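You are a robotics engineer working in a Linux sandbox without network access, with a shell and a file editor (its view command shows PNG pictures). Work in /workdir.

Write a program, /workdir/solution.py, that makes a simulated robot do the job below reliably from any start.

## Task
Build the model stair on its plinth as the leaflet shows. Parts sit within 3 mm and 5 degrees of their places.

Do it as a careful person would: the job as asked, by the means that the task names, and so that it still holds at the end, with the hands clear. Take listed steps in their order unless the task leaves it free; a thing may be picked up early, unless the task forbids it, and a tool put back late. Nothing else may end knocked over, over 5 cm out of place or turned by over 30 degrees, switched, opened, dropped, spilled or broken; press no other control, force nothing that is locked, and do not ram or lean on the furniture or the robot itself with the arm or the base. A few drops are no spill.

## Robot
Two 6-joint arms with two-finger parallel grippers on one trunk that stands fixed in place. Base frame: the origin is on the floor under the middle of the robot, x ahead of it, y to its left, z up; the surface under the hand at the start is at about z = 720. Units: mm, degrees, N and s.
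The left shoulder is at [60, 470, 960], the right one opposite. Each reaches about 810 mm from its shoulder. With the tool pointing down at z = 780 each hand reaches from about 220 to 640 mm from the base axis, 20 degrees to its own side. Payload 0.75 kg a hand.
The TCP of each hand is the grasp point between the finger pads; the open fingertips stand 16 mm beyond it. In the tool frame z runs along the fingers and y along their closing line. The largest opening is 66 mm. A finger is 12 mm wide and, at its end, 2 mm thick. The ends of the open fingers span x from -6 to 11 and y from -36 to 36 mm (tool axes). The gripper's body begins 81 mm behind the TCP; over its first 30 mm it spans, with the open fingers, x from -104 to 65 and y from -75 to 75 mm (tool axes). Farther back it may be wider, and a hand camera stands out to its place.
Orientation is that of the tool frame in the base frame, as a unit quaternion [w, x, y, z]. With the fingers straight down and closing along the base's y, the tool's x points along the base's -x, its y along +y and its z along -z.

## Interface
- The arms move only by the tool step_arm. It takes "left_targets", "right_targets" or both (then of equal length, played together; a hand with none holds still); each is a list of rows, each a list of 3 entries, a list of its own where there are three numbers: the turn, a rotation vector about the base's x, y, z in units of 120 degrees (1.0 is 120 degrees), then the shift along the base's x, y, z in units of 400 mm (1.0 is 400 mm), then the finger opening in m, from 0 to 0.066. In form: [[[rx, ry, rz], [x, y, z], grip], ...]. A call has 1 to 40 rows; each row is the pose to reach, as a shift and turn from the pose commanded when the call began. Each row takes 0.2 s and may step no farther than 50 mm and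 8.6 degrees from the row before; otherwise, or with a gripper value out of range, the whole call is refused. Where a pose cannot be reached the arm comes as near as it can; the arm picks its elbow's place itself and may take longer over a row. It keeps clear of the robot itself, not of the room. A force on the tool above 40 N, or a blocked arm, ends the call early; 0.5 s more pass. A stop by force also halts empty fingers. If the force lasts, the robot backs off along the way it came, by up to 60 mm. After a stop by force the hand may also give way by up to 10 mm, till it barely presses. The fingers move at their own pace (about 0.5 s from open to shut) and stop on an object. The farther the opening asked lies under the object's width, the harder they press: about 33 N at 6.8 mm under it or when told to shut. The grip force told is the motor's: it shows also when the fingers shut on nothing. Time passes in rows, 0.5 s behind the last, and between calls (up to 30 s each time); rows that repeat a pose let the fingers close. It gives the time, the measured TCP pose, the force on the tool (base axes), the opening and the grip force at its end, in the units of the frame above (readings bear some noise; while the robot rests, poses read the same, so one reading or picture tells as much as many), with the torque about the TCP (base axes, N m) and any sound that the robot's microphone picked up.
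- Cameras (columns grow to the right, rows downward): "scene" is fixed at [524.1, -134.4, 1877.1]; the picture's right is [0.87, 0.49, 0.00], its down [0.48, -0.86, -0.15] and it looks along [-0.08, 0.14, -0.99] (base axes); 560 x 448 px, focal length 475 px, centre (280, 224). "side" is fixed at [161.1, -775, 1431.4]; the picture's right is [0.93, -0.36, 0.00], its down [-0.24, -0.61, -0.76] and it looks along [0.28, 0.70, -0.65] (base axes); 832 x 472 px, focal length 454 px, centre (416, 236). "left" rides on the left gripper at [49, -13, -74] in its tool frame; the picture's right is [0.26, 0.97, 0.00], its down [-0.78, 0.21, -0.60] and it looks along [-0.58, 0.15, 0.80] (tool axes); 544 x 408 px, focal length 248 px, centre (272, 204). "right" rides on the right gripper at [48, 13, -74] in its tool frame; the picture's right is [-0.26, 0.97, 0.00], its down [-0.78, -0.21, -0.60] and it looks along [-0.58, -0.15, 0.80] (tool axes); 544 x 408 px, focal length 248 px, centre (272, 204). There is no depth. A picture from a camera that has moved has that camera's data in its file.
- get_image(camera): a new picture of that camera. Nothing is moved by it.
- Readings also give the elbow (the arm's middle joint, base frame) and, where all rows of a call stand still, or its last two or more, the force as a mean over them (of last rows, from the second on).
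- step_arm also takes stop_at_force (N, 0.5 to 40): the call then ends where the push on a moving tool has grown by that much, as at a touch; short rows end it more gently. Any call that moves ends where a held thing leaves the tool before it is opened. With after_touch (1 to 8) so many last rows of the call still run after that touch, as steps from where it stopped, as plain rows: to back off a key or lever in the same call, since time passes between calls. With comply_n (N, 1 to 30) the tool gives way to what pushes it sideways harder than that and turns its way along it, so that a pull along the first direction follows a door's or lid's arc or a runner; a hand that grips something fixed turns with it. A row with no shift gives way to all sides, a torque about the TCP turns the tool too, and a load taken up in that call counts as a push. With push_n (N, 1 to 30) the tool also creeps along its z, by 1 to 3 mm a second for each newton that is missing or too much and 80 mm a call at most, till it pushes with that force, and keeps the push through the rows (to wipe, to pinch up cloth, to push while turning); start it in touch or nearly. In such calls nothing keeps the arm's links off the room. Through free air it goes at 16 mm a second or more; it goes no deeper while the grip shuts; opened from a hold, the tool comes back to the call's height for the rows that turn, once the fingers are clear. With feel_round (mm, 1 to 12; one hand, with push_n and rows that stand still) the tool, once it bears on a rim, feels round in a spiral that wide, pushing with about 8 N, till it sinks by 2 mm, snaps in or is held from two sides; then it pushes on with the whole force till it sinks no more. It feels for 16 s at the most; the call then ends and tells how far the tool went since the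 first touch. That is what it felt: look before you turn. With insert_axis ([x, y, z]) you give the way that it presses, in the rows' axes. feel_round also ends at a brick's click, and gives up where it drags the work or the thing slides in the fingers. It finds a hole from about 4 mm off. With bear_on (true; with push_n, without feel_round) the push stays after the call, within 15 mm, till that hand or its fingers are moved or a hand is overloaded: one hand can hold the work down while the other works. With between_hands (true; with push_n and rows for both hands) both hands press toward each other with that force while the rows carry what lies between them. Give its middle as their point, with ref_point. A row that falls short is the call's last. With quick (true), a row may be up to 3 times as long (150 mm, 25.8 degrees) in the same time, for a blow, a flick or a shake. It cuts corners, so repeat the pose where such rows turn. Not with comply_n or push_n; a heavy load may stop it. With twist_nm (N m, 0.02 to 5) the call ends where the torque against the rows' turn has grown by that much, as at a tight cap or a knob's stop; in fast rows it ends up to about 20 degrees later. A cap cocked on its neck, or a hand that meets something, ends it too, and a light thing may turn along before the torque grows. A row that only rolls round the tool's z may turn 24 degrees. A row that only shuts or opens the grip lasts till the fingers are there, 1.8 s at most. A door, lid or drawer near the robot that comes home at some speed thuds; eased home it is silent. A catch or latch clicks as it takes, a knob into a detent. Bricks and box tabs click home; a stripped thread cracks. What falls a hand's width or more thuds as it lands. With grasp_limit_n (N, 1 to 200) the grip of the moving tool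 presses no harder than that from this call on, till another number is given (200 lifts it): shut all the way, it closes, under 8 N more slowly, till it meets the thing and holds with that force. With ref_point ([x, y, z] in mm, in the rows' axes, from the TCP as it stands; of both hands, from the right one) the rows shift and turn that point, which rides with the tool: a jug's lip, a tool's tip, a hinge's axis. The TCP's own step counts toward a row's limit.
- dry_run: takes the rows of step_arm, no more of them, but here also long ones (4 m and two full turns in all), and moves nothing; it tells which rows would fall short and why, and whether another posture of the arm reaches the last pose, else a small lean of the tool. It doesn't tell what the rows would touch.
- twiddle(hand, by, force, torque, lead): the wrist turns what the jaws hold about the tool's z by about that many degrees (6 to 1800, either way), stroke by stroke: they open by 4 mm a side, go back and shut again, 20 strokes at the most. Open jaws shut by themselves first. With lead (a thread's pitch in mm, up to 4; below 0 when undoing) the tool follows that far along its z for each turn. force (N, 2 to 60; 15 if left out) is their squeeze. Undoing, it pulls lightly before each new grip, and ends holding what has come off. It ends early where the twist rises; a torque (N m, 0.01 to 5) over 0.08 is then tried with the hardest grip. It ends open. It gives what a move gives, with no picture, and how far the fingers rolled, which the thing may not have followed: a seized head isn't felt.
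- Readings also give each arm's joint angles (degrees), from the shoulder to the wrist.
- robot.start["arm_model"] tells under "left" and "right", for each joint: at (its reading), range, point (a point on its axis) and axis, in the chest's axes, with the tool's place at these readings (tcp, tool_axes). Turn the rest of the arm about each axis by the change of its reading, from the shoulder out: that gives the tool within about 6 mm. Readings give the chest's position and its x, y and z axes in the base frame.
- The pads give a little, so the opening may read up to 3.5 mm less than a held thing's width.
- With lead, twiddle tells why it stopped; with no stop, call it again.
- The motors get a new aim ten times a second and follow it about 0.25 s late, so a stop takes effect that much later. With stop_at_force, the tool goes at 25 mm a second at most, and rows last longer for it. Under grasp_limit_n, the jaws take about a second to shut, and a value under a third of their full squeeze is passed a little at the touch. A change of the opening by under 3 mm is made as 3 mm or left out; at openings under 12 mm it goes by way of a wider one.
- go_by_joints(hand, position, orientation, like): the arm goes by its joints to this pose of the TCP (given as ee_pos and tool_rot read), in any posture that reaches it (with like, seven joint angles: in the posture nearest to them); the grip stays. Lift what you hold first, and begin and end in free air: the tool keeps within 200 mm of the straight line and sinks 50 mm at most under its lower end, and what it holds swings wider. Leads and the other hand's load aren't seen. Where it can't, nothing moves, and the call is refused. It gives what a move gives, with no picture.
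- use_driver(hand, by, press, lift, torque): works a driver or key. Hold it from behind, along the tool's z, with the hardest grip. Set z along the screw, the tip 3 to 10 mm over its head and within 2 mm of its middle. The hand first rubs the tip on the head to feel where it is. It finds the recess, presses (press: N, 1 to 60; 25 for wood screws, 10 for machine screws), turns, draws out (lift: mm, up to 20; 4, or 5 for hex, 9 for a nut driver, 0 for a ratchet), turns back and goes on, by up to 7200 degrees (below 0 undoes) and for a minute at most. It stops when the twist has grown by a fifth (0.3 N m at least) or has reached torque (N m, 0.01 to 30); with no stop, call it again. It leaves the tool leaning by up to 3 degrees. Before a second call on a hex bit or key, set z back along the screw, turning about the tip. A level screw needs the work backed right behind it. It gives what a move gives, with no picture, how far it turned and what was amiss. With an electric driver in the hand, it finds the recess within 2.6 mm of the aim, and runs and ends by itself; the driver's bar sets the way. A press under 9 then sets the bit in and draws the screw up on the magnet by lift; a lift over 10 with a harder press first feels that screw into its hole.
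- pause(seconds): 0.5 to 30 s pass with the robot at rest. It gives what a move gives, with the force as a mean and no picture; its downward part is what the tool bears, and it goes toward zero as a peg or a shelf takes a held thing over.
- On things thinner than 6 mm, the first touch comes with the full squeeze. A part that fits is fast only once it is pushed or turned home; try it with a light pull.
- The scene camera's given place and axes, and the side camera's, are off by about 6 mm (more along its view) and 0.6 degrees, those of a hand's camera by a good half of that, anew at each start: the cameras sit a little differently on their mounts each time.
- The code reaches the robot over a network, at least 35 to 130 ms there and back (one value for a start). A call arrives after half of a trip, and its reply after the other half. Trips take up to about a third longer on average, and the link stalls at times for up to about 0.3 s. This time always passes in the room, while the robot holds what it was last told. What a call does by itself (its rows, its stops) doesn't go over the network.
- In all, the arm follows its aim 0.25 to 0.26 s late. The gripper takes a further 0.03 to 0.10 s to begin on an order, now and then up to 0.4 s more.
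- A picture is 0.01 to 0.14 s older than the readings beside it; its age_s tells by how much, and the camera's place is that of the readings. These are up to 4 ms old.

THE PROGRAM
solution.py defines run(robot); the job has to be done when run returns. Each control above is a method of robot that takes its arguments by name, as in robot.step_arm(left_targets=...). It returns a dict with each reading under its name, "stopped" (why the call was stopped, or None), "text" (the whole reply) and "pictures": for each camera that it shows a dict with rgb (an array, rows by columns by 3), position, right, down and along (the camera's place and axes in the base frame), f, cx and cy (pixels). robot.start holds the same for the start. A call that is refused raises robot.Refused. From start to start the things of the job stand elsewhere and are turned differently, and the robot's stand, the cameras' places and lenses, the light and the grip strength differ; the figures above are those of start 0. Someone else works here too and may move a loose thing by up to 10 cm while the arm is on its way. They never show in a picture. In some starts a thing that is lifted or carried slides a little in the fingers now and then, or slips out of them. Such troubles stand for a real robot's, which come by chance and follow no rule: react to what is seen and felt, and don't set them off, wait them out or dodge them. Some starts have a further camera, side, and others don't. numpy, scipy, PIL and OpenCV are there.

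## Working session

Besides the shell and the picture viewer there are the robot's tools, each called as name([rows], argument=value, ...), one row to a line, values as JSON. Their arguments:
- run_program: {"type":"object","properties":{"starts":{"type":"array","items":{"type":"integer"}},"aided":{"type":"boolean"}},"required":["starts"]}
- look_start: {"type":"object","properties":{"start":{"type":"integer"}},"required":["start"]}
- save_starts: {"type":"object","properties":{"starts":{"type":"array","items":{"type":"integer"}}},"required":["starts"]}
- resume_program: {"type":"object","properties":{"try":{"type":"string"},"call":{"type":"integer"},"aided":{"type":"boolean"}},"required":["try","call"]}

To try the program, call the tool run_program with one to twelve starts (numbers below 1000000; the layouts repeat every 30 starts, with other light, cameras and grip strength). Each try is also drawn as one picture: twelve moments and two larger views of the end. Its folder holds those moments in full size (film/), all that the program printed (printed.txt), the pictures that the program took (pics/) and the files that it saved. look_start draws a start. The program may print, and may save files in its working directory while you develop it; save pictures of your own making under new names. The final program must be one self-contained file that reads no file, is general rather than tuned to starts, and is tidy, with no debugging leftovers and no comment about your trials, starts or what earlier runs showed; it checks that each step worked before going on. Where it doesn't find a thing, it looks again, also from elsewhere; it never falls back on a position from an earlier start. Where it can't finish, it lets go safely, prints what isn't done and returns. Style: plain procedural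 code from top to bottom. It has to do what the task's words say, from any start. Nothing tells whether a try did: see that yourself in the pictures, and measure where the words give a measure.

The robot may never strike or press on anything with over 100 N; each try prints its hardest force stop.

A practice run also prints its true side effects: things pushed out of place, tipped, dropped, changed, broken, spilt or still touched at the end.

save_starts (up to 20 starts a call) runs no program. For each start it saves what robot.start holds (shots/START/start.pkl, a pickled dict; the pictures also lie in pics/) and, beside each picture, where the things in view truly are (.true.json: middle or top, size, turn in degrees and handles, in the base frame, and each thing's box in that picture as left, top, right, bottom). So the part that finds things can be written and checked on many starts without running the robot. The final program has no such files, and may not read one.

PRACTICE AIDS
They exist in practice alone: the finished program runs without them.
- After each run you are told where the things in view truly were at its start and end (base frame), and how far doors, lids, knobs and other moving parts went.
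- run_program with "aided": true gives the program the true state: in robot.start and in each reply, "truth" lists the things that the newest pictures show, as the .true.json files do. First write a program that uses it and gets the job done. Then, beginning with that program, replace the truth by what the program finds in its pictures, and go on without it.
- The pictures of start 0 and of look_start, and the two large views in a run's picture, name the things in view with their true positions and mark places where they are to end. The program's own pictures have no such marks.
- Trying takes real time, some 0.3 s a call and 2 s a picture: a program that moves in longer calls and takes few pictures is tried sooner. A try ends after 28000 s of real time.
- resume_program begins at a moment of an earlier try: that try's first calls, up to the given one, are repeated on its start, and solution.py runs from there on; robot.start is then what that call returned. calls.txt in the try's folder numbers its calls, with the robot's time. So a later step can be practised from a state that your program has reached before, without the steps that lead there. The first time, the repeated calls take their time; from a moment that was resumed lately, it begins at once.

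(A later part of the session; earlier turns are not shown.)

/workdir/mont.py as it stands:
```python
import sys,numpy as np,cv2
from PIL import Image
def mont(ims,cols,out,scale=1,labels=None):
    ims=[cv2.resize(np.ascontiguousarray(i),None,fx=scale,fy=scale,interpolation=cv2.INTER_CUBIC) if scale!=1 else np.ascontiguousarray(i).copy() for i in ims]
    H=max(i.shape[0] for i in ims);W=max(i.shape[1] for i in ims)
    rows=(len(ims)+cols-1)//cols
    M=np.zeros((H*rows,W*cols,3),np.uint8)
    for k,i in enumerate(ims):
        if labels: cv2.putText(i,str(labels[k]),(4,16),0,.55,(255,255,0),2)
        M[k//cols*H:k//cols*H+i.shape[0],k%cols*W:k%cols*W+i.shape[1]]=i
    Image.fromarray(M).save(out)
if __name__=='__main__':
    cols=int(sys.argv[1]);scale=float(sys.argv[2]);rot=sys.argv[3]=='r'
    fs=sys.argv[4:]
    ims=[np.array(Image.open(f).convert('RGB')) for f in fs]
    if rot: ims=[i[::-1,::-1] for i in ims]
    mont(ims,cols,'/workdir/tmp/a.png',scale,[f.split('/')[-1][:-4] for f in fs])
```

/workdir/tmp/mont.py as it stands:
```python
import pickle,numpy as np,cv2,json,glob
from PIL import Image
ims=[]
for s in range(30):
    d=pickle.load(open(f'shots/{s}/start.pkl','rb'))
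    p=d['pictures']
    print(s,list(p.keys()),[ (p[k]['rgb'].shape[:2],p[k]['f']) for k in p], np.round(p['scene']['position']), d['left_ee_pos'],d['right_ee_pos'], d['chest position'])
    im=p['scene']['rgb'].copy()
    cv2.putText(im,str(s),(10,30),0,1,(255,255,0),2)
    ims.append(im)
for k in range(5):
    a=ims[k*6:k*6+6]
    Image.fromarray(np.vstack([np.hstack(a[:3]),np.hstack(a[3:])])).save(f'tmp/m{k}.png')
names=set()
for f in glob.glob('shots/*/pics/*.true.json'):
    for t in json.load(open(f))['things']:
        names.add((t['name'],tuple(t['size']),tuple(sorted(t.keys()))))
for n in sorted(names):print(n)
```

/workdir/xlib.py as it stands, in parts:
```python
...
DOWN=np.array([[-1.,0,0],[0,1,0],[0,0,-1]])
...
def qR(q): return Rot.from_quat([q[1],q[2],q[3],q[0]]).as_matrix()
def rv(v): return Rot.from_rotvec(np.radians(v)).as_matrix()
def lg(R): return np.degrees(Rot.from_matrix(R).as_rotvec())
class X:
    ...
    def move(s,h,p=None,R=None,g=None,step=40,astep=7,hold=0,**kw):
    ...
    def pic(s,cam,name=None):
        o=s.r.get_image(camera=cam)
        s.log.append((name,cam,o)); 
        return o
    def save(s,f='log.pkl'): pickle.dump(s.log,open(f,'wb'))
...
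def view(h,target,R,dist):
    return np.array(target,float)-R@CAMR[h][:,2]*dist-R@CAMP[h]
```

View /workdir/tmp/a.png

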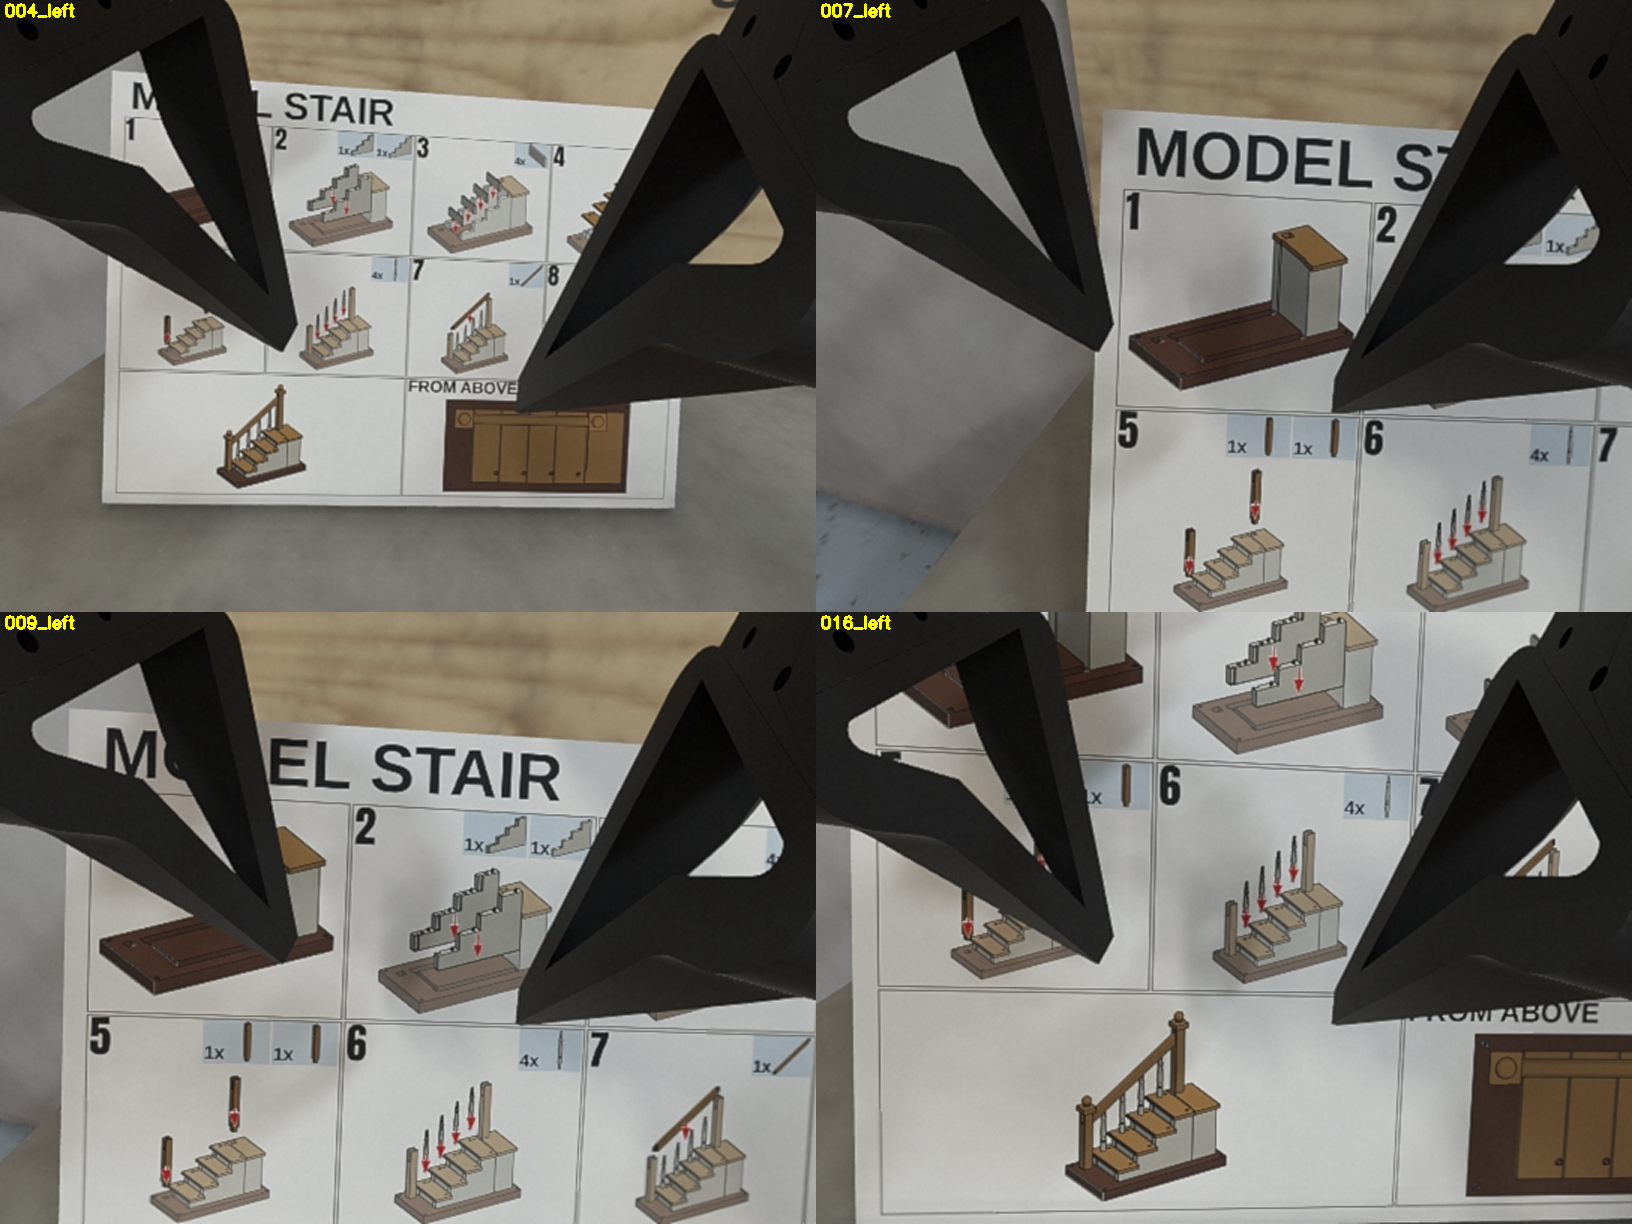

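```bash
cd /workdir; cat >> xlib.py <<'E'
SH={'left':np.array([60.,470,960]),'right':np.array([60.,-470,960])}
SG={'left':-1,'right':1}
def Ry(a): return rv([0,a,0])
def Rz(a): return rv([0,0,a])
def Rx(a): return rv([a,0,0])
def fk(h,q):
    s=SG[h]; R1=Rz(s*q[0]); R2=R1@Ry(q[1]); e=SH[h]+R2@[60,0,300]; R3=R2@Ry(q[3]); w=e+R3@[0,0,300]
    R=R3@Rz(s*q[4])@Ry(q[5])@Rz(s*q[6]); return w+R[:,2]*199.7,R
def ik(h,p,R):
    s=SG[h]; w=np.array(p)-R[:,2]*199.7-SH[h]; a=np.degrees(np.arctan2(w[1],w[0])); r=np.hypot(w[0],w[1]); d=np.linalg.norm(w)
    L=np.hypot(60,300); c=(d*d-L*L-300**2)/(2*L*300); b=np.arccos(np.clip(c,-1,1))
    up=np.degrees(np.arctan2(r,w[2])-np.arctan2(300*np.sin(b),L+300*np.cos(b)))
    q2=up-11.31; q4=np.degrees(b)+11.31
    M=(Rz(a)@Ry(q2+q4)).T@R
    q6=np.degrees(np.arccos(np.clip(M[2,2],-1,1))); q5=np.degrees(np.arctan2(M[1,2],M[0,2])); q7=np.degrees(np.arctan2(M[2,1],-M[2,0]))
    return np.array([s*a,q2,0,q4,s*q5,q6,s*q7]),d
E
cat > tmp/t.py <<'E'
import sys;sys.path.insert(0,'/workdir')
from xlib import *
for s in (0,5,9):
  d=pickle.load(open(f'shots/{s}/start.pkl','rb'))
  for h in SH:
    p,R=fk(h,d[h+'_joint angles']);print(p-d[h+'_ee_pos'],lg(R@qR(d[h+'_tool_rot']).T), ik(h,p,R)[0].round(1),d[h+'_joint angles'])
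A=np.array([557,556,720.]);B=np.array([661,146,720.]);C=np.array([707,578,990.])
P=lambda u,v:A+(B-A)*u+(C-A)*v
R=rv([0,0,0])@rv([0,-40,0])@DOWN
for v,us in ((.76,(.125,.375,.625,.875)),(.48,(.875,.625,.375,.125)),(.2,(.25,.75))):
    for u in us: print(u,v,ik('left',view('left',P(u,v),R,130),R))
E
python3 tmp/t.py
```

```text
[ 0.62400682 -0.26564274 -0.32479249] [-0.02206255  0.05291716 -0.08492755] [51.4 14.2  0.  83.9  0.  82.9 51.2] [51.4, 14.2, 0.0, 83.9, 0.0, 82.9, 51.2]
[-0.00300488  0.38198054 -0.48745298] [-0.0987589   0.15967632 -0.02974796] [51.9 15.8  0.  77.4  0.  87.8 51.7] [51.9, 15.8, 0.0, 77.4, 0.0, 87.8, 51.7]
[-0.05258755 -0.40470198  0.16290677] [-0.02002188 -0.05677387 -0.07232179] [57.  40.9  0.  40.5  0.1 99.6 56.6] [57.0, 40.9, 0.0, 40.5, 0.1, 99.6, 56.6]
[ 0.13220844  0.5330667  -0.00556217] [ 7.80615260e-02 -1.02580222e-02  9.24836853e-06] [17.9 -1.5  0.  83.2  0.1 99.1 17.8] [17.9, -1.5, 0.0, 83.2, 0.1, 99.1, 17.8]
[-0.08246089 -0.47465471  0.07831865] [-0.01474952  0.15850064  0.03035222] [52.  17.   0.  79.7 -0.  84.3 51.8] [52.0, 17.0, 0.0, 79.7, 0.0, 84.3, 51.8]
[ 0.26443396  0.53219209 -0.30959638] [-0.02969247  0.09565132  0.07048574] [42.2 13.7  0.  84.5  0.  82.7 41.9] [42.2, 13.7, 0.0, 84.5, 0.0, 82.7, 41.9]
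0.125 0.76 (array([ -5.63063582,  25.57158156,   0.        ,  88.1159774 ,
         8.07520162,  26.67720262, -11.54426922]), np.float64(474.8668390700482))
0.375 0.76 (array([ 6.80465211, 30.52555242,  0.        , 79.70801843, -8.69448227,
       30.25312373, 12.74777922]), np.float64(501.1791862315567))
0.625 0.76 (array([ 17.4813134 ,  40.35655956,   0.        ,  62.26736241,
       -17.46975866,  40.03081311,  27.11267114]), np.float64(547.0165797990695))
0.875 0.76 (array([ 26.17463795,  66.90332837,   0.        ,  11.31      ,
       -18.09532242,  65.9062982 ,  28.23035239]), np.float64(607.9787828850758))
0.875 0.48 (array([ 28.63346853,  52.2094714 ,   0.        ,  54.81347678,
       -28.49991584,  40.2065791 ,  45.21882224]), np.float64(562.8014417489763))
0.625 0.48 (array([ 19.62282264,  38.61846062,   0.        ,  81.01983014,
       -30.50410956,  25.16752781,  43.3431975 ]), np.float64(497.24802761939645))
0.375 0.48 (array([  8.23399318,  30.55094097,   0.        ,  96.14344196,
       -21.46636788,  14.56950665,  27.16176047]), np.float64(447.3591835516889))
0.125 0.48 (array([ -5.35383495,  26.32945403,   0.        , 103.87987371,
        19.2381227 ,  10.48768085, -23.04602004]), np.float64(418.7712707967051))
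0.25 0.2 (array([   2.76498664,   33.00633436,    0.        ,  112.04781679,
       -160.48368497,    5.32565684,  162.68038493]), np.float64(386.52182250510623))
0.75 0.2 (array([ 27.09067596,  46.48677787,   0.        ,  82.82266863,
       -51.8207043 ,  21.86285896,  71.12382004]), np.float64(491.7392022193894))
```

```bash
cd /workdir; cat > solution.py <<'E'
import sys,os,time
sys.path.insert(0,'/workdir')
from xlib import *
def run(robot):
    x=X(robot); O=np.array([-50,50,0.])
    def go(h,p,R,name=None):
        q,d=ik(h,p,R)
        if d>598 or abs(q[5])>120 or abs(q[6])>170 or abs(q[4])>170 or q[1]>69: print('SKIP',name,p,q,d); return
        x.move(h,p,R,hold=2)
        if name: x.pic(h,name)
    def look(h,t,R,d,name):
        go(h,view(h,np.array(t)+O,R,d),R,name)
    A=np.array([557,556,720.]);B=np.array([661,146,720.]);C=np.array([707,578,990.])
    P=lambda u,v:A+(B-A)*u+(C-A)*v
    R=Ry(-42)@DOWN
    go('left',[480,300,950],R)
    for u,v in ((.375,.76),(.625,.76),(.85,.76),(.875,.48),(.625,.48),(.75,.2)):
        if v<.3: R=Ry(-30)@DOWN
        go('left',view('left',P(u,v),R,128),R,'leaf')
    go('left',[450,300,900],DOWN)
    # risers
    for R in (DOWN,Ry(25)@DOWN,Rz(-80)@DOWN):
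        look('left',[515,315,754],R,150,'riser')
    # treads
    for R in (Rz(-80)@DOWN,DOWN,Ry(30)@DOWN):
        look('left',[352,190,736],R,135,'tread')
    look('left',[350,278,736],R,135,'tread')
    look('left',[345,366,736],R,135,'tread')
    look('left',[340,444,736],R,135,'tread')
    look('left',[350,300,736],R,260,'tread')
    go('left',[380,200,930],DOWN)
    x.move('right',[300,-300,1030],DOWN)
    for t,R,d in (([500,90,738],DOWN,150),([500,90,738],Rz(-60)@DOWN,150),([500,20,738],Rz(-60)@DOWN,220),([500,20,738],Rz(-90)@DOWN,240),([500,30,738],Rz(-30)@Ry(20)@DOWN,260),([500,-90,860],Rz(-50)@Ry(-15)@DOWN,150),([500,-90,800],Rz(-90)@Ry(-30)@DOWN,190)):
        look('left',t,R,d,'plinth')
    go('left',[400,300,980],DOWN)
    for t,R,d in (([545,-260,800],DOWN,230),([545,-260,800],Ry(25)@DOWN,230),([545,-320,850],Ry(25)@DOWN,135),([545,-270,820],Ry(10)@DOWN,165),([545,-230,800],Rz(-60)@DOWN,150),([545,-200,770],Rz(-60)@DOWN,150),([545,-260,800],Rz(-90)@DOWN,200),([545,-260,800],Rz(-90)@DOWN,260),([545,-300,850],Rz(90)@DOWN,180)):
        look('right',t,R,d,'string')
    go('right',[400,-200,980],DOWN)
    for t,R,d in (([500,-90,860],DOWN,140),([500,-90,860],Rz(40)@DOWN,140),([500,-20,760],Rz(40)@Ry(-10)@DOWN,260)):
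        look('right',t,R,d,'plinth')
    go('right',[350,-200,980],DOWN)
    for t,R,d in (([390,-380,880],DOWN,160),([390,-380,880],Ry(30)@DOWN,150),([390,-380,880],Rz(-70)@Ry(20)@DOWN,150),([390,-380,850],Rz(-70)@Ry(-10)@DOWN,190),([390,-380,850],Rz(70)@Ry(-10)@DOWN,190),([405,-245,830],Ry(0)@DOWN,190)):
        look('right',t,R,d,'post')
    x.save()
E
```

```text
(no output)
```

run_program(starts=[6])

```text
start 6: the program ran to its end; ended at 115 s after 87 calls; force stops 0; side effects: none; picture: runs/005_start6/film.png
truly, at the start (base frame, mm): plain string middle [465.0, -210.0, 790.0], turned -90.0 degrees; bored string middle [525.0, -210.0, 790.0], turned -90.0 degrees; riser middle [465.0, 422.0, 739.0], turned -90.0 degrees; tread middle [301.0, 487.0, 732.0], turned -82.0 degrees; spindle middle [355.0, -135.0, 786.0], turned -90.0 degrees; riser middle [465.0, 384.0, 739.0], turned -90.0 degrees; tread middle [306.0, 395.0, 732.0], turned -93.0 degrees; spindle middle [355.0, -175.0, 786.0], turned -90.0 degrees; riser middle [465.0, 346.0, 739.0], turned -90.0 degrees; tread middle [299.0, 317.0, 732.0], turned -92.0 degrees; spindle middle [355.0, -215.0, 786.0], turned -90.0 degrees; riser middle [465.0, 308.0, 739.0], turned -90.0 degrees; tread middle [301.0, 240.0, 732.0], turned -87.0 degrees; spindle middle [355.0, -255.0, 786.0], turned -90.0 degrees; handrail middle [344.0, 36.0, 728.0], turned -92.0 degrees; short newel post middle [307.0, -330.0, 804.0], turned -90.0 degrees
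truly, at the end (base frame, mm): plain string middle [465.0, -210.0, 790.0], turned -90.0 degrees; bored string middle [525.0, -210.0, 790.0], turned -90.0 degrees; riser middle [465.0, 422.0, 739.0], turned -90.0 degrees; tread middle [301.0, 487.0, 732.0], turned -82.0 degrees; spindle middle [355.0, -135.0, 786.0], turned -90.0 degrees; riser middle [465.0, 384.0, 739.0], turned -90.0 degrees; tread middle [306.0, 395.0, 732.0], turned -93.0 degrees; spindle middle [355.0, -175.0, 786.0], turned -90.0 degrees; riser middle [465.0, 346.0, 739.0], turned -90.0 degrees; tread middle [299.0, 317.0, 732.0], turned -92.0 degrees; spindle middle [355.0, -215.0, 786.0], turned -90.0 degrees; riser middle [465.0, 308.0, 739.0], turned -90.0 degrees; tread middle [301.0, 240.0, 732.0], turned -87.0 degrees; spindle middle [355.0, -255.0, 786.0], turned -90.0 degrees; handrail middle [303.0, 29.0, 728.0], turned -89.0 degrees; short newel post middle [307.0, -330.0, 804.0], turned -90.0 degrees
rr [ -1.4   3.7 -17. ] [1.1 1.6 0.3] F [13.2, -17.0, -2.6] w 66.1 None
left t 59.6 cmd [434.5  52.  836.9] err [-2.   1.2 -2.1] [ 0.   1.1 -0.5] F [2.9, -3.3, 1.0] w 66.1 None
left t 63.6 cmd [400. 300. 980.] err [-3.7  0.3 -7.8] [ 0.2  1.5 -0.1] F [1.6, -1.1, -5.5] w 66.1 None
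right t 65.6 cmd [ 409.6 -188.5  910. ] err [-3.5 -5.1  1.4] [-0.1  0.3 -0.1] F [-7.4, -6.2, 0.8] w 66.1 None
right t 67.6 cmd [ 464.1 -188.5  935.8] err [-1.2 -2.4  0.4] [ 0.4  0.2 -0.3] F [-17.6, -10.0, -2.2] w 66.1 None
right t 69.4 cmd [ 481.9 -262.8  893.6] err [ -3.8  -2.4 -10.2] [-0.   1.7 -0.6] F [11.6, 5.3, -3.1] w 66.1 None
right t 71.2 cmd [ 458.1 -208.2  885.4] err [-4.4 -1.8 -9. ] [ 0.2  1.4 -0. ] F [13.9, 9.1, -2.5] w 66.1 None
right t 74.1 cmd [ 483.7 -141.5  846. ] err [-4.9 -4.1 -0.3] [-0.8  0.  -0. ] F [-9.8, -8.1, 2.2] w 66.1 None
right t 75.7 cmd [ 483.7 -111.5  816. ] err [-4.1 -2.9 -0.1] [-0.6 -0.2  0.1] F [-11.1, -9.9, 1.6] w 66.1 None
right t 77.9 cmd [ 512. -142.  886.] err [ -4.6  -3.9 -18.1] [-1.9  1.3  0.3] F [2.7, 2.5, -6.4] w 66.1 None
SKIP string [ 521.  -107.2  934. ] [ 38.20220833  62.19630956   0.          11.31         0.
 106.49369044 128.20220833] 611.8141302716047
right t 84.3 cmd [ 481.  -306.4  920. ] err [-2.5 -0.6 -7.5] [ 0.   2.8 -0.2] F [15.3, 4.8, -1.7] w 66.1 None
right t 88.0 cmd [ 400. -200.  980.] err [-1.6 -2.4 -8.3] [-0.5  1.5  0.1] F [1.1, 0.1, -5.9] w 66.1 None
right t 90.1 cmd [416.8 -32.  898. ] err [-3.2 -1.9 -0.4] [0.1 0.2 0.2] F [-12.1, -14.6, -2.1] w 66.1 None
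right t 92.5 cmd [419.4 -55.2 898. ] err [ -3.3  -3.1 -14.7] [-0.8  1.6 -0. ] F [15.6, 17.1, -1.0] w 66.1 None
right t 94.2 cmd [337.9 -30.1 874.1] err [ -4.1  -4.5 -10.7] [-0.9  1.6  0.5] F [8.1, 13.4, -2.3] w 66.1 None
right t 96.6 cmd [ 350. -200.  980.] err [-0.4 -1.3 -3.7] [-0.2  0.3  0.2] F [9.0, 7.9, -0.6] w 66.1 None
right t 98.5 cmd [ 295.2 -319.   934. ] err [-1.2 -1.7  1.4] [0.1 0.3 0.2] F [7.7, 5.0, -0.8] w 66.1 None
right t 100.6 cmd [ 329.2 -320.5  939.3] err [-2.7 -2.3  3.8] [ 0.3  0.  -0.3] F [-8.4, -2.7, -1.6] w 66.1 None
right t 104.0 cmd [ 341.8 -307.1  936.6] err [-1.2 -2.3  0.8] [-0.7  0.4 -0.1] F [10.0, 2.5, 0.3] w 66.1 None
right t 106.2 cmd [ 329.  -254.4  916. ] err [-3.5 -3.3  3.4] [-0.5 -0.6 -0.1] F [-5.5, -6.7, -0.4] w 66.1 None
right t 111.6 cmd [ 299.9 -395.   916. ] err [-3.2 -1.1  3.1] [0.5 1.5 0.1] F [0.9, 0.3, -2.8] w 66.1 None
right t 115.0 cmd [ 292.8 -179.5  908. ] err [-2.1 -3.9  2.6] [0.3 0.1 0.1] F [-4.4, -7.3, -0.5] w 66.1 None
```

```bash
cd /workdir; grep SKIP runs/005_start6/printed.txt; ls runs/005_start6/pics/*.png | xargs -n1 basename | tr '\n' ' '; python3 - <<'E'
import pickle,sys
sys.path.insert(0,'.')
from mont import *
L=pickle.load(open('runs/005_start6/log.pkl','rb'))
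print([(i,n) for i,(n,c,o) in enumerate(L)])
ims=[o['pictures'][c]['rgb'][::-1,::-1][60:350,110:430] for n,c,o in L[:6]]
mont(ims,3,'tmp/a.png',2,list(range(6)))
E
```

```text
SKIP string [ 521.  -107.2  934. ] [ 38.20220833  62.19630956   0.          11.31         0.
000_left.png 000_right.png 000_scene.png 000_side.png 003_left.png 006_left.png 008_left.png 010_left.png 013_left.png 015_left.png 019_left.png 021_left.png 024_left.png 026_left.png 029_left.png 031_left.png 033_left.png 036_left.png 038_left.png 040_left.png 045_left.png 048_left.png 050_left.png 052_left.png 055_left.png 057_left.png 059_left.png 064_right.png 066_right.png 068_right.png 071_right.png 073_right.png 075_right.png 078_right.png 081_right.png 085_right.png 087_right.png 089_right.png 093_right.png 095_right.png 098_right.png 100_right.png 103_right.png 105_right.png [(0, 'leaf'), (1, 'leaf'), (2, 'leaf'), (3, 'leaf'), (4, 'leaf'), (5, 'leaf'), (6, 'riser'), (7, 'riser'), (8, 'riser'), (9, 'tread'), (10, 'tread'), (11, 'tread'), (12, 'tread'), (13, 'tread'), (14, 'tread'), (15, 'tread'), (16, 'plinth'), (17, 'plinth'), (18, 'plinth'), (19, 'plinth'), (20, 'plinth'), (21, 'plinth'), (22, 'plinth'), (23, 'string'), (24, 'string'), (25, 'string'), (26, 'string'), (27, 'string'), (28, 'string'), (29, 'string'), (30, 'string'), (31, 'plinth'), (32, 'plinth'), (33, 'plinth'), (34, 'post'), (35, 'post'), (36, 'post'), (37, 'post'), (38, 'post'), (39, 'post')]
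```

View /workdir/tmp/a.png

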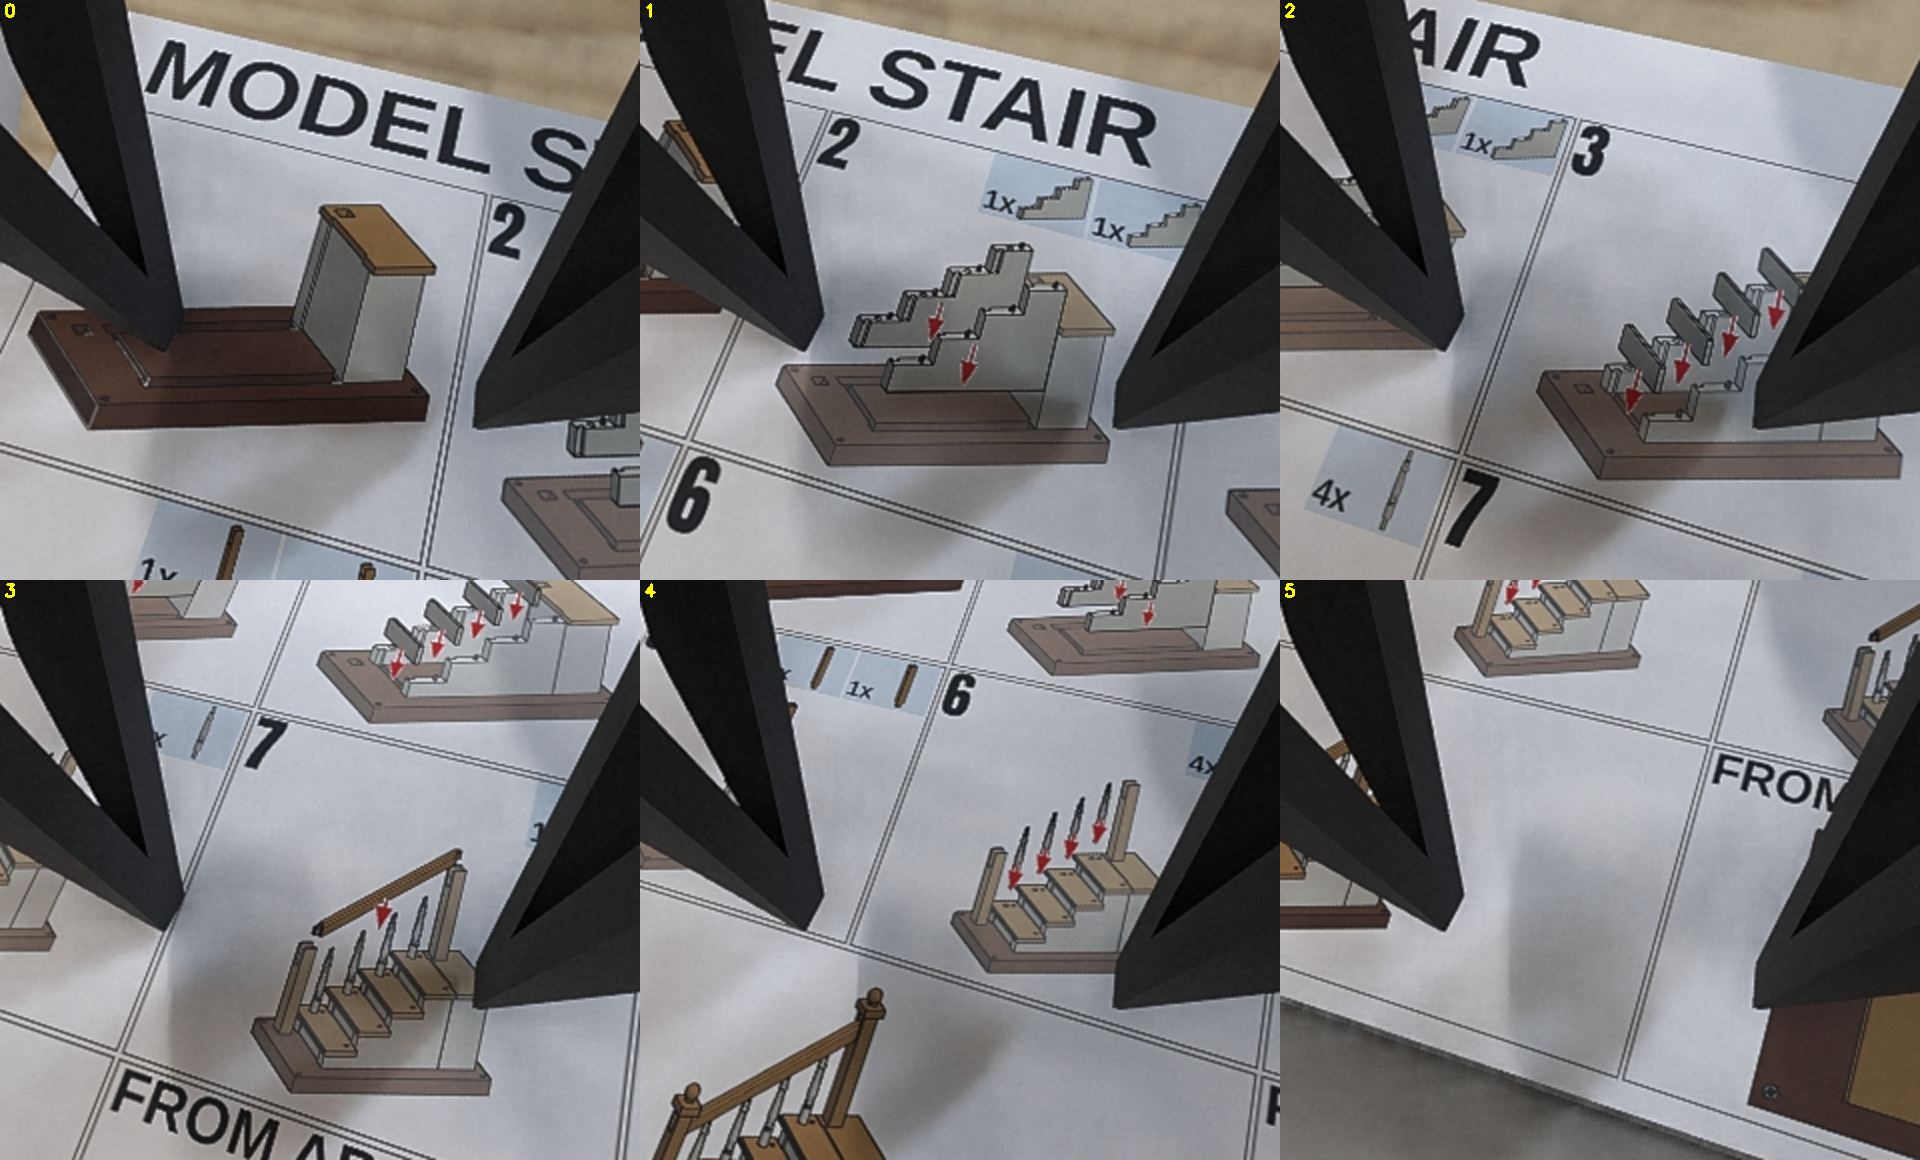

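```bash
cd /workdir; cat > shw.py <<'E'
import pickle,sys
sys.path.insert(0,'/workdir')
from mont import *
L=pickle.load(open(sys.argv[1],'rb'))
cols=int(sys.argv[2]);sc=float(sys.argv[3]);idx=[int(a) for a in sys.argv[4].split(',')]
crop=[int(a) for a in sys.argv[5].split(',')] if len(sys.argv)>5 else [0,0,2000,2000]
ims=[L[i][2]['pictures'][L[i][1]]['rgb'][crop[1]:crop[3],crop[0]:crop[2]] for i in idx]
mont(ims,cols,'/workdir/tmp/a.png',sc,idx)
E
python3 shw.py runs/005_start6/log.pkl 3 1.6 6,7,8,9,10,11 70,20,470,330; cp tmp/a.png tmp/b.png;  python3 shw.py runs/005_start6/log.pkl 3 1.3 16,17,18,19,20,21,22,31,32 30,0,510,330
```

```text
(no output)
```

View /workdir/tmp/b.png

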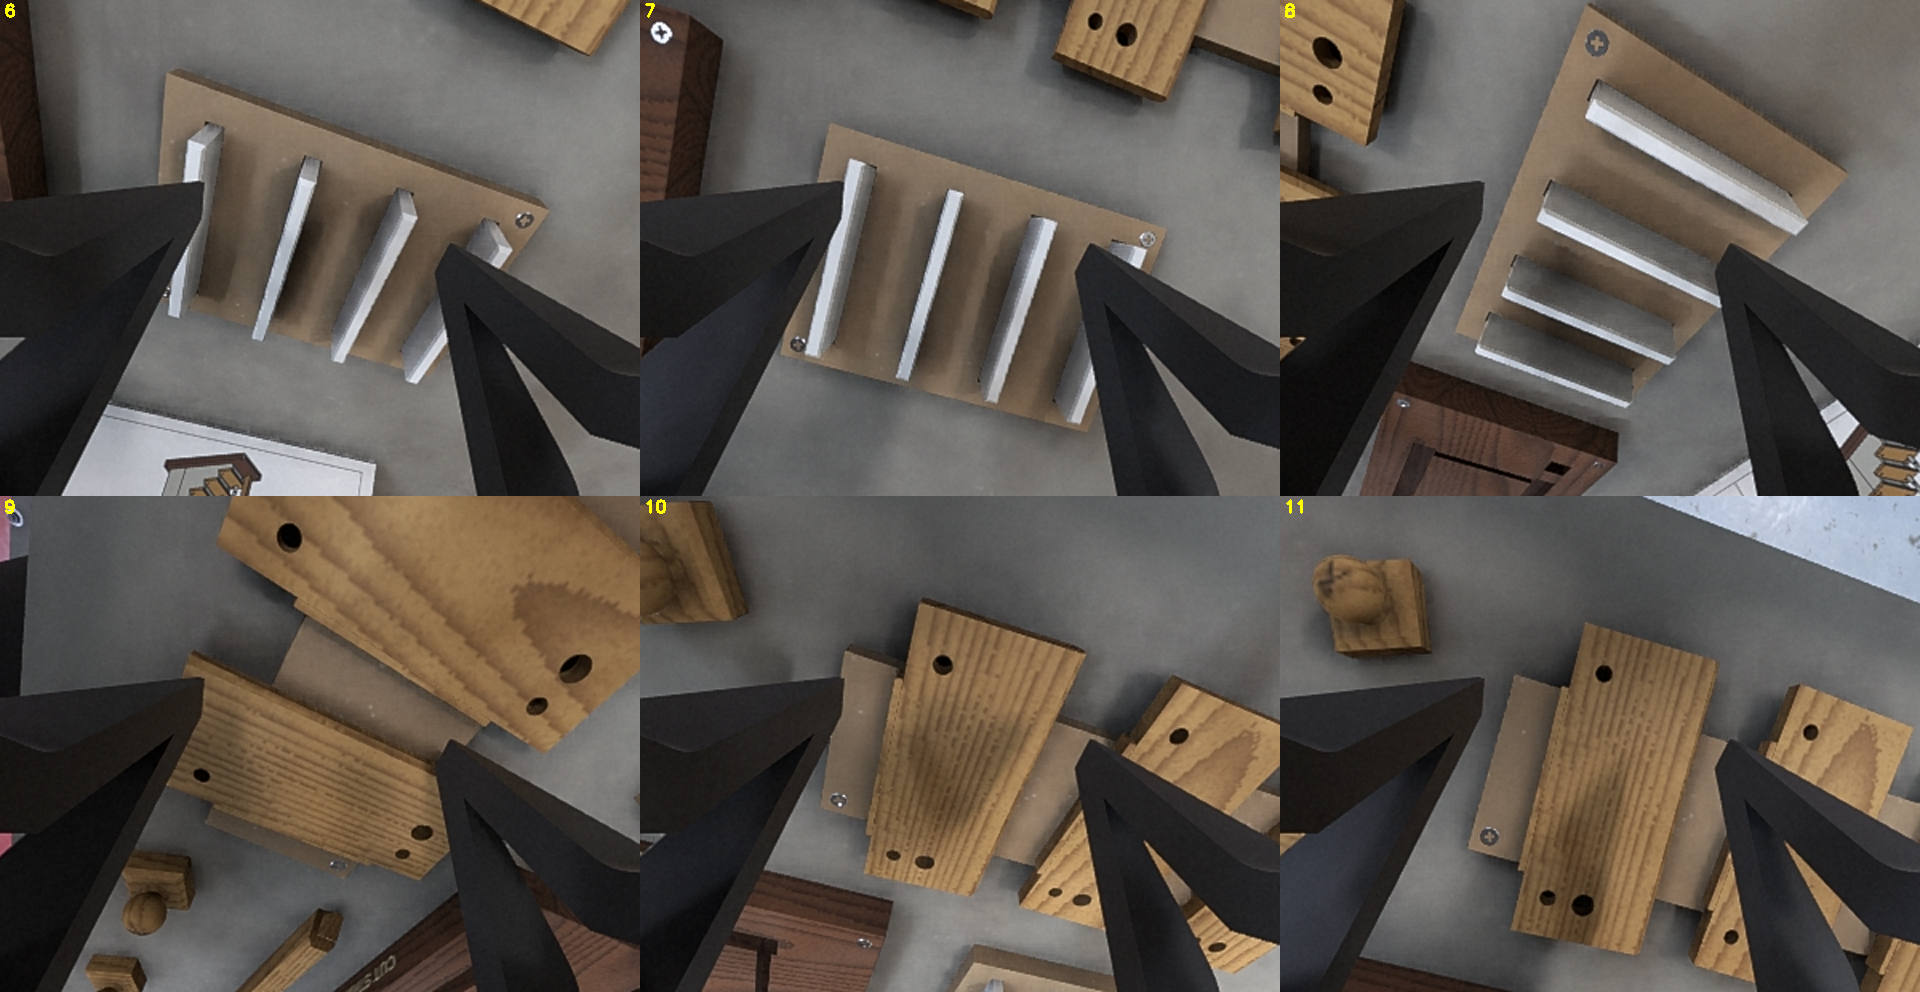

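View /workdir/tmp/a.png

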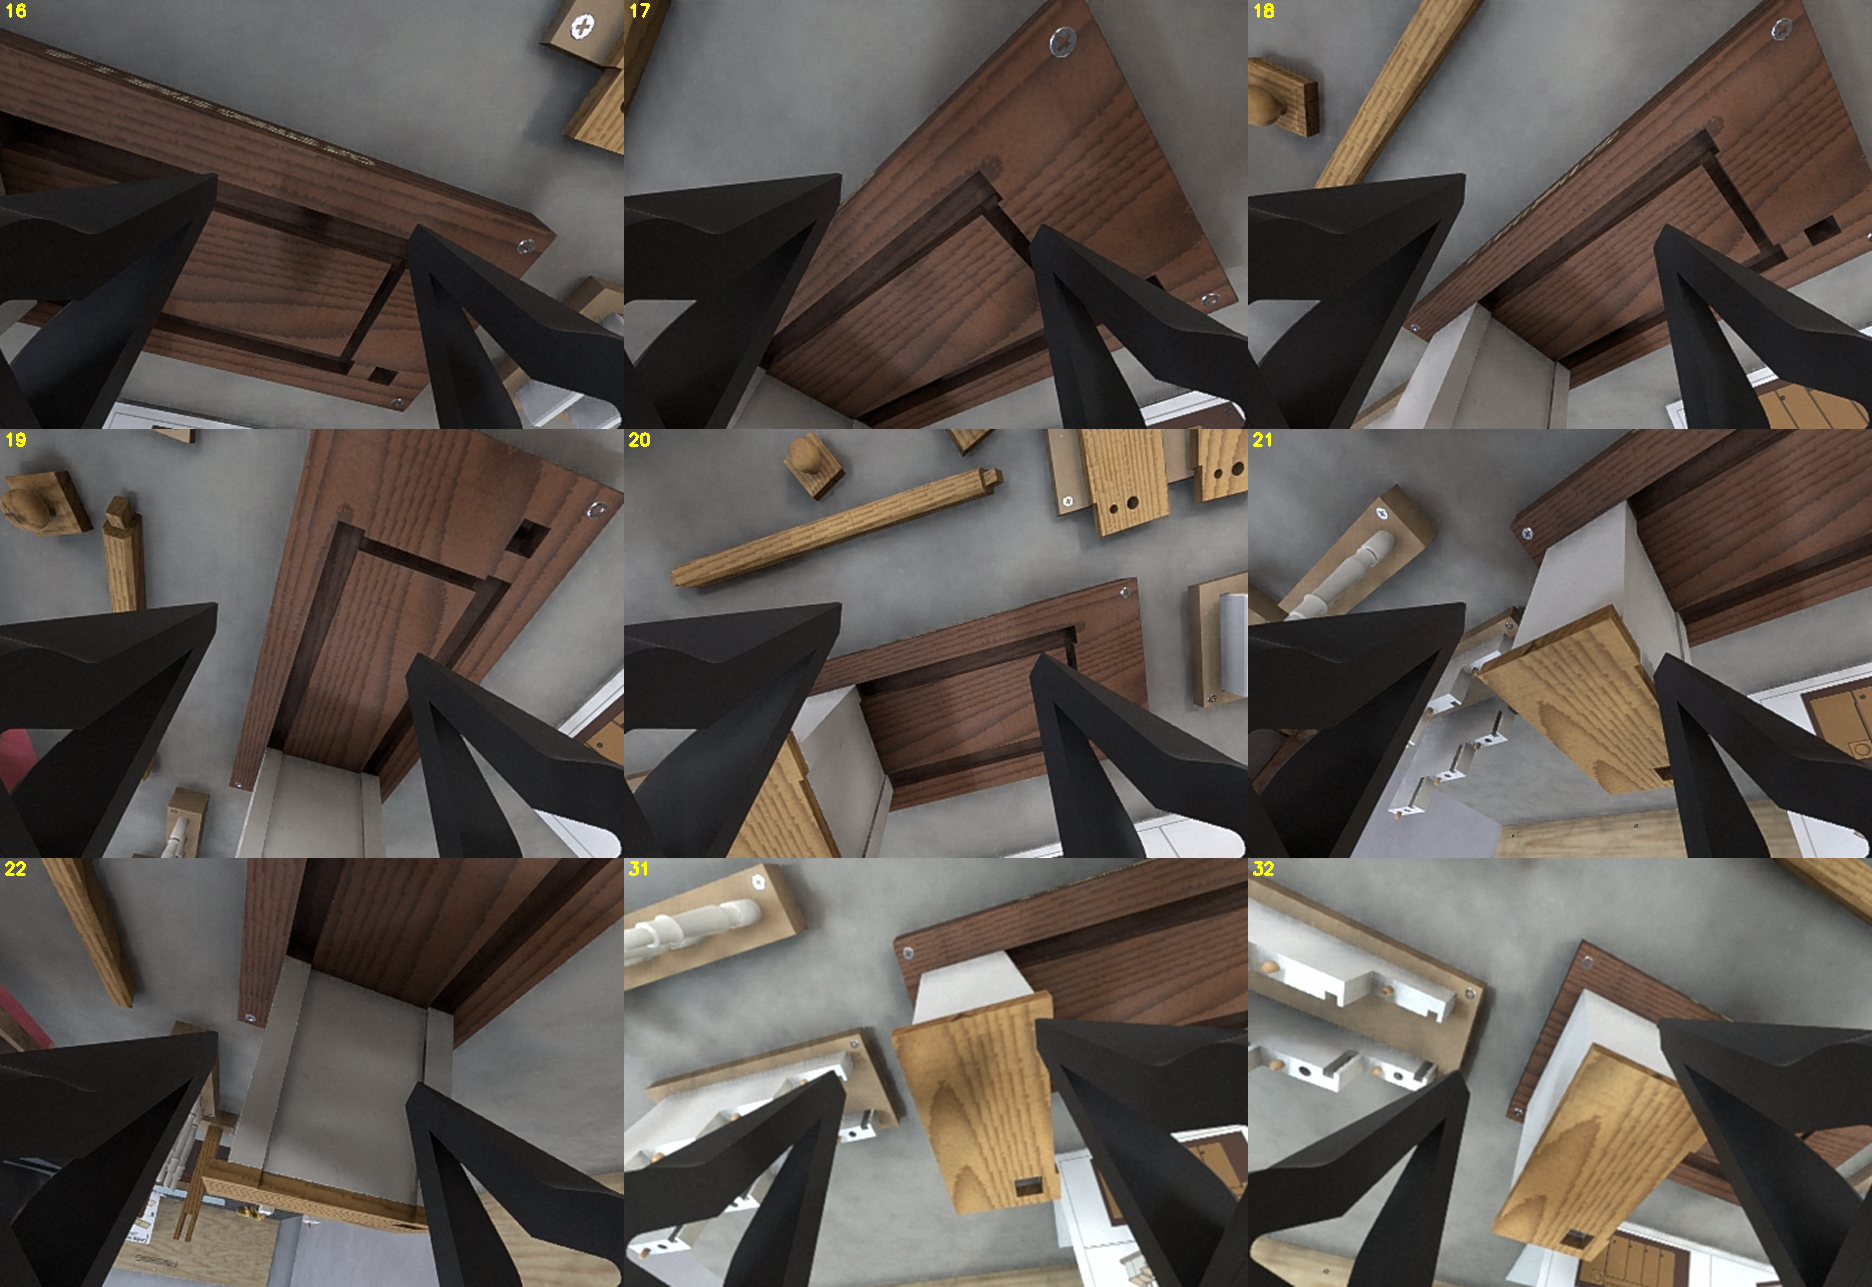

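```bash
cd /workdir; python3 shw.py runs/005_start6/log.pkl 3 1.6 23,24,25,26,27,28 70,0,470,330; cp tmp/a.png tmp/b.png;  python3 shw.py runs/005_start6/log.pkl 3 1.6 34,35,36,37,38,39 70,0,470,330
```

```text
(no output)
```

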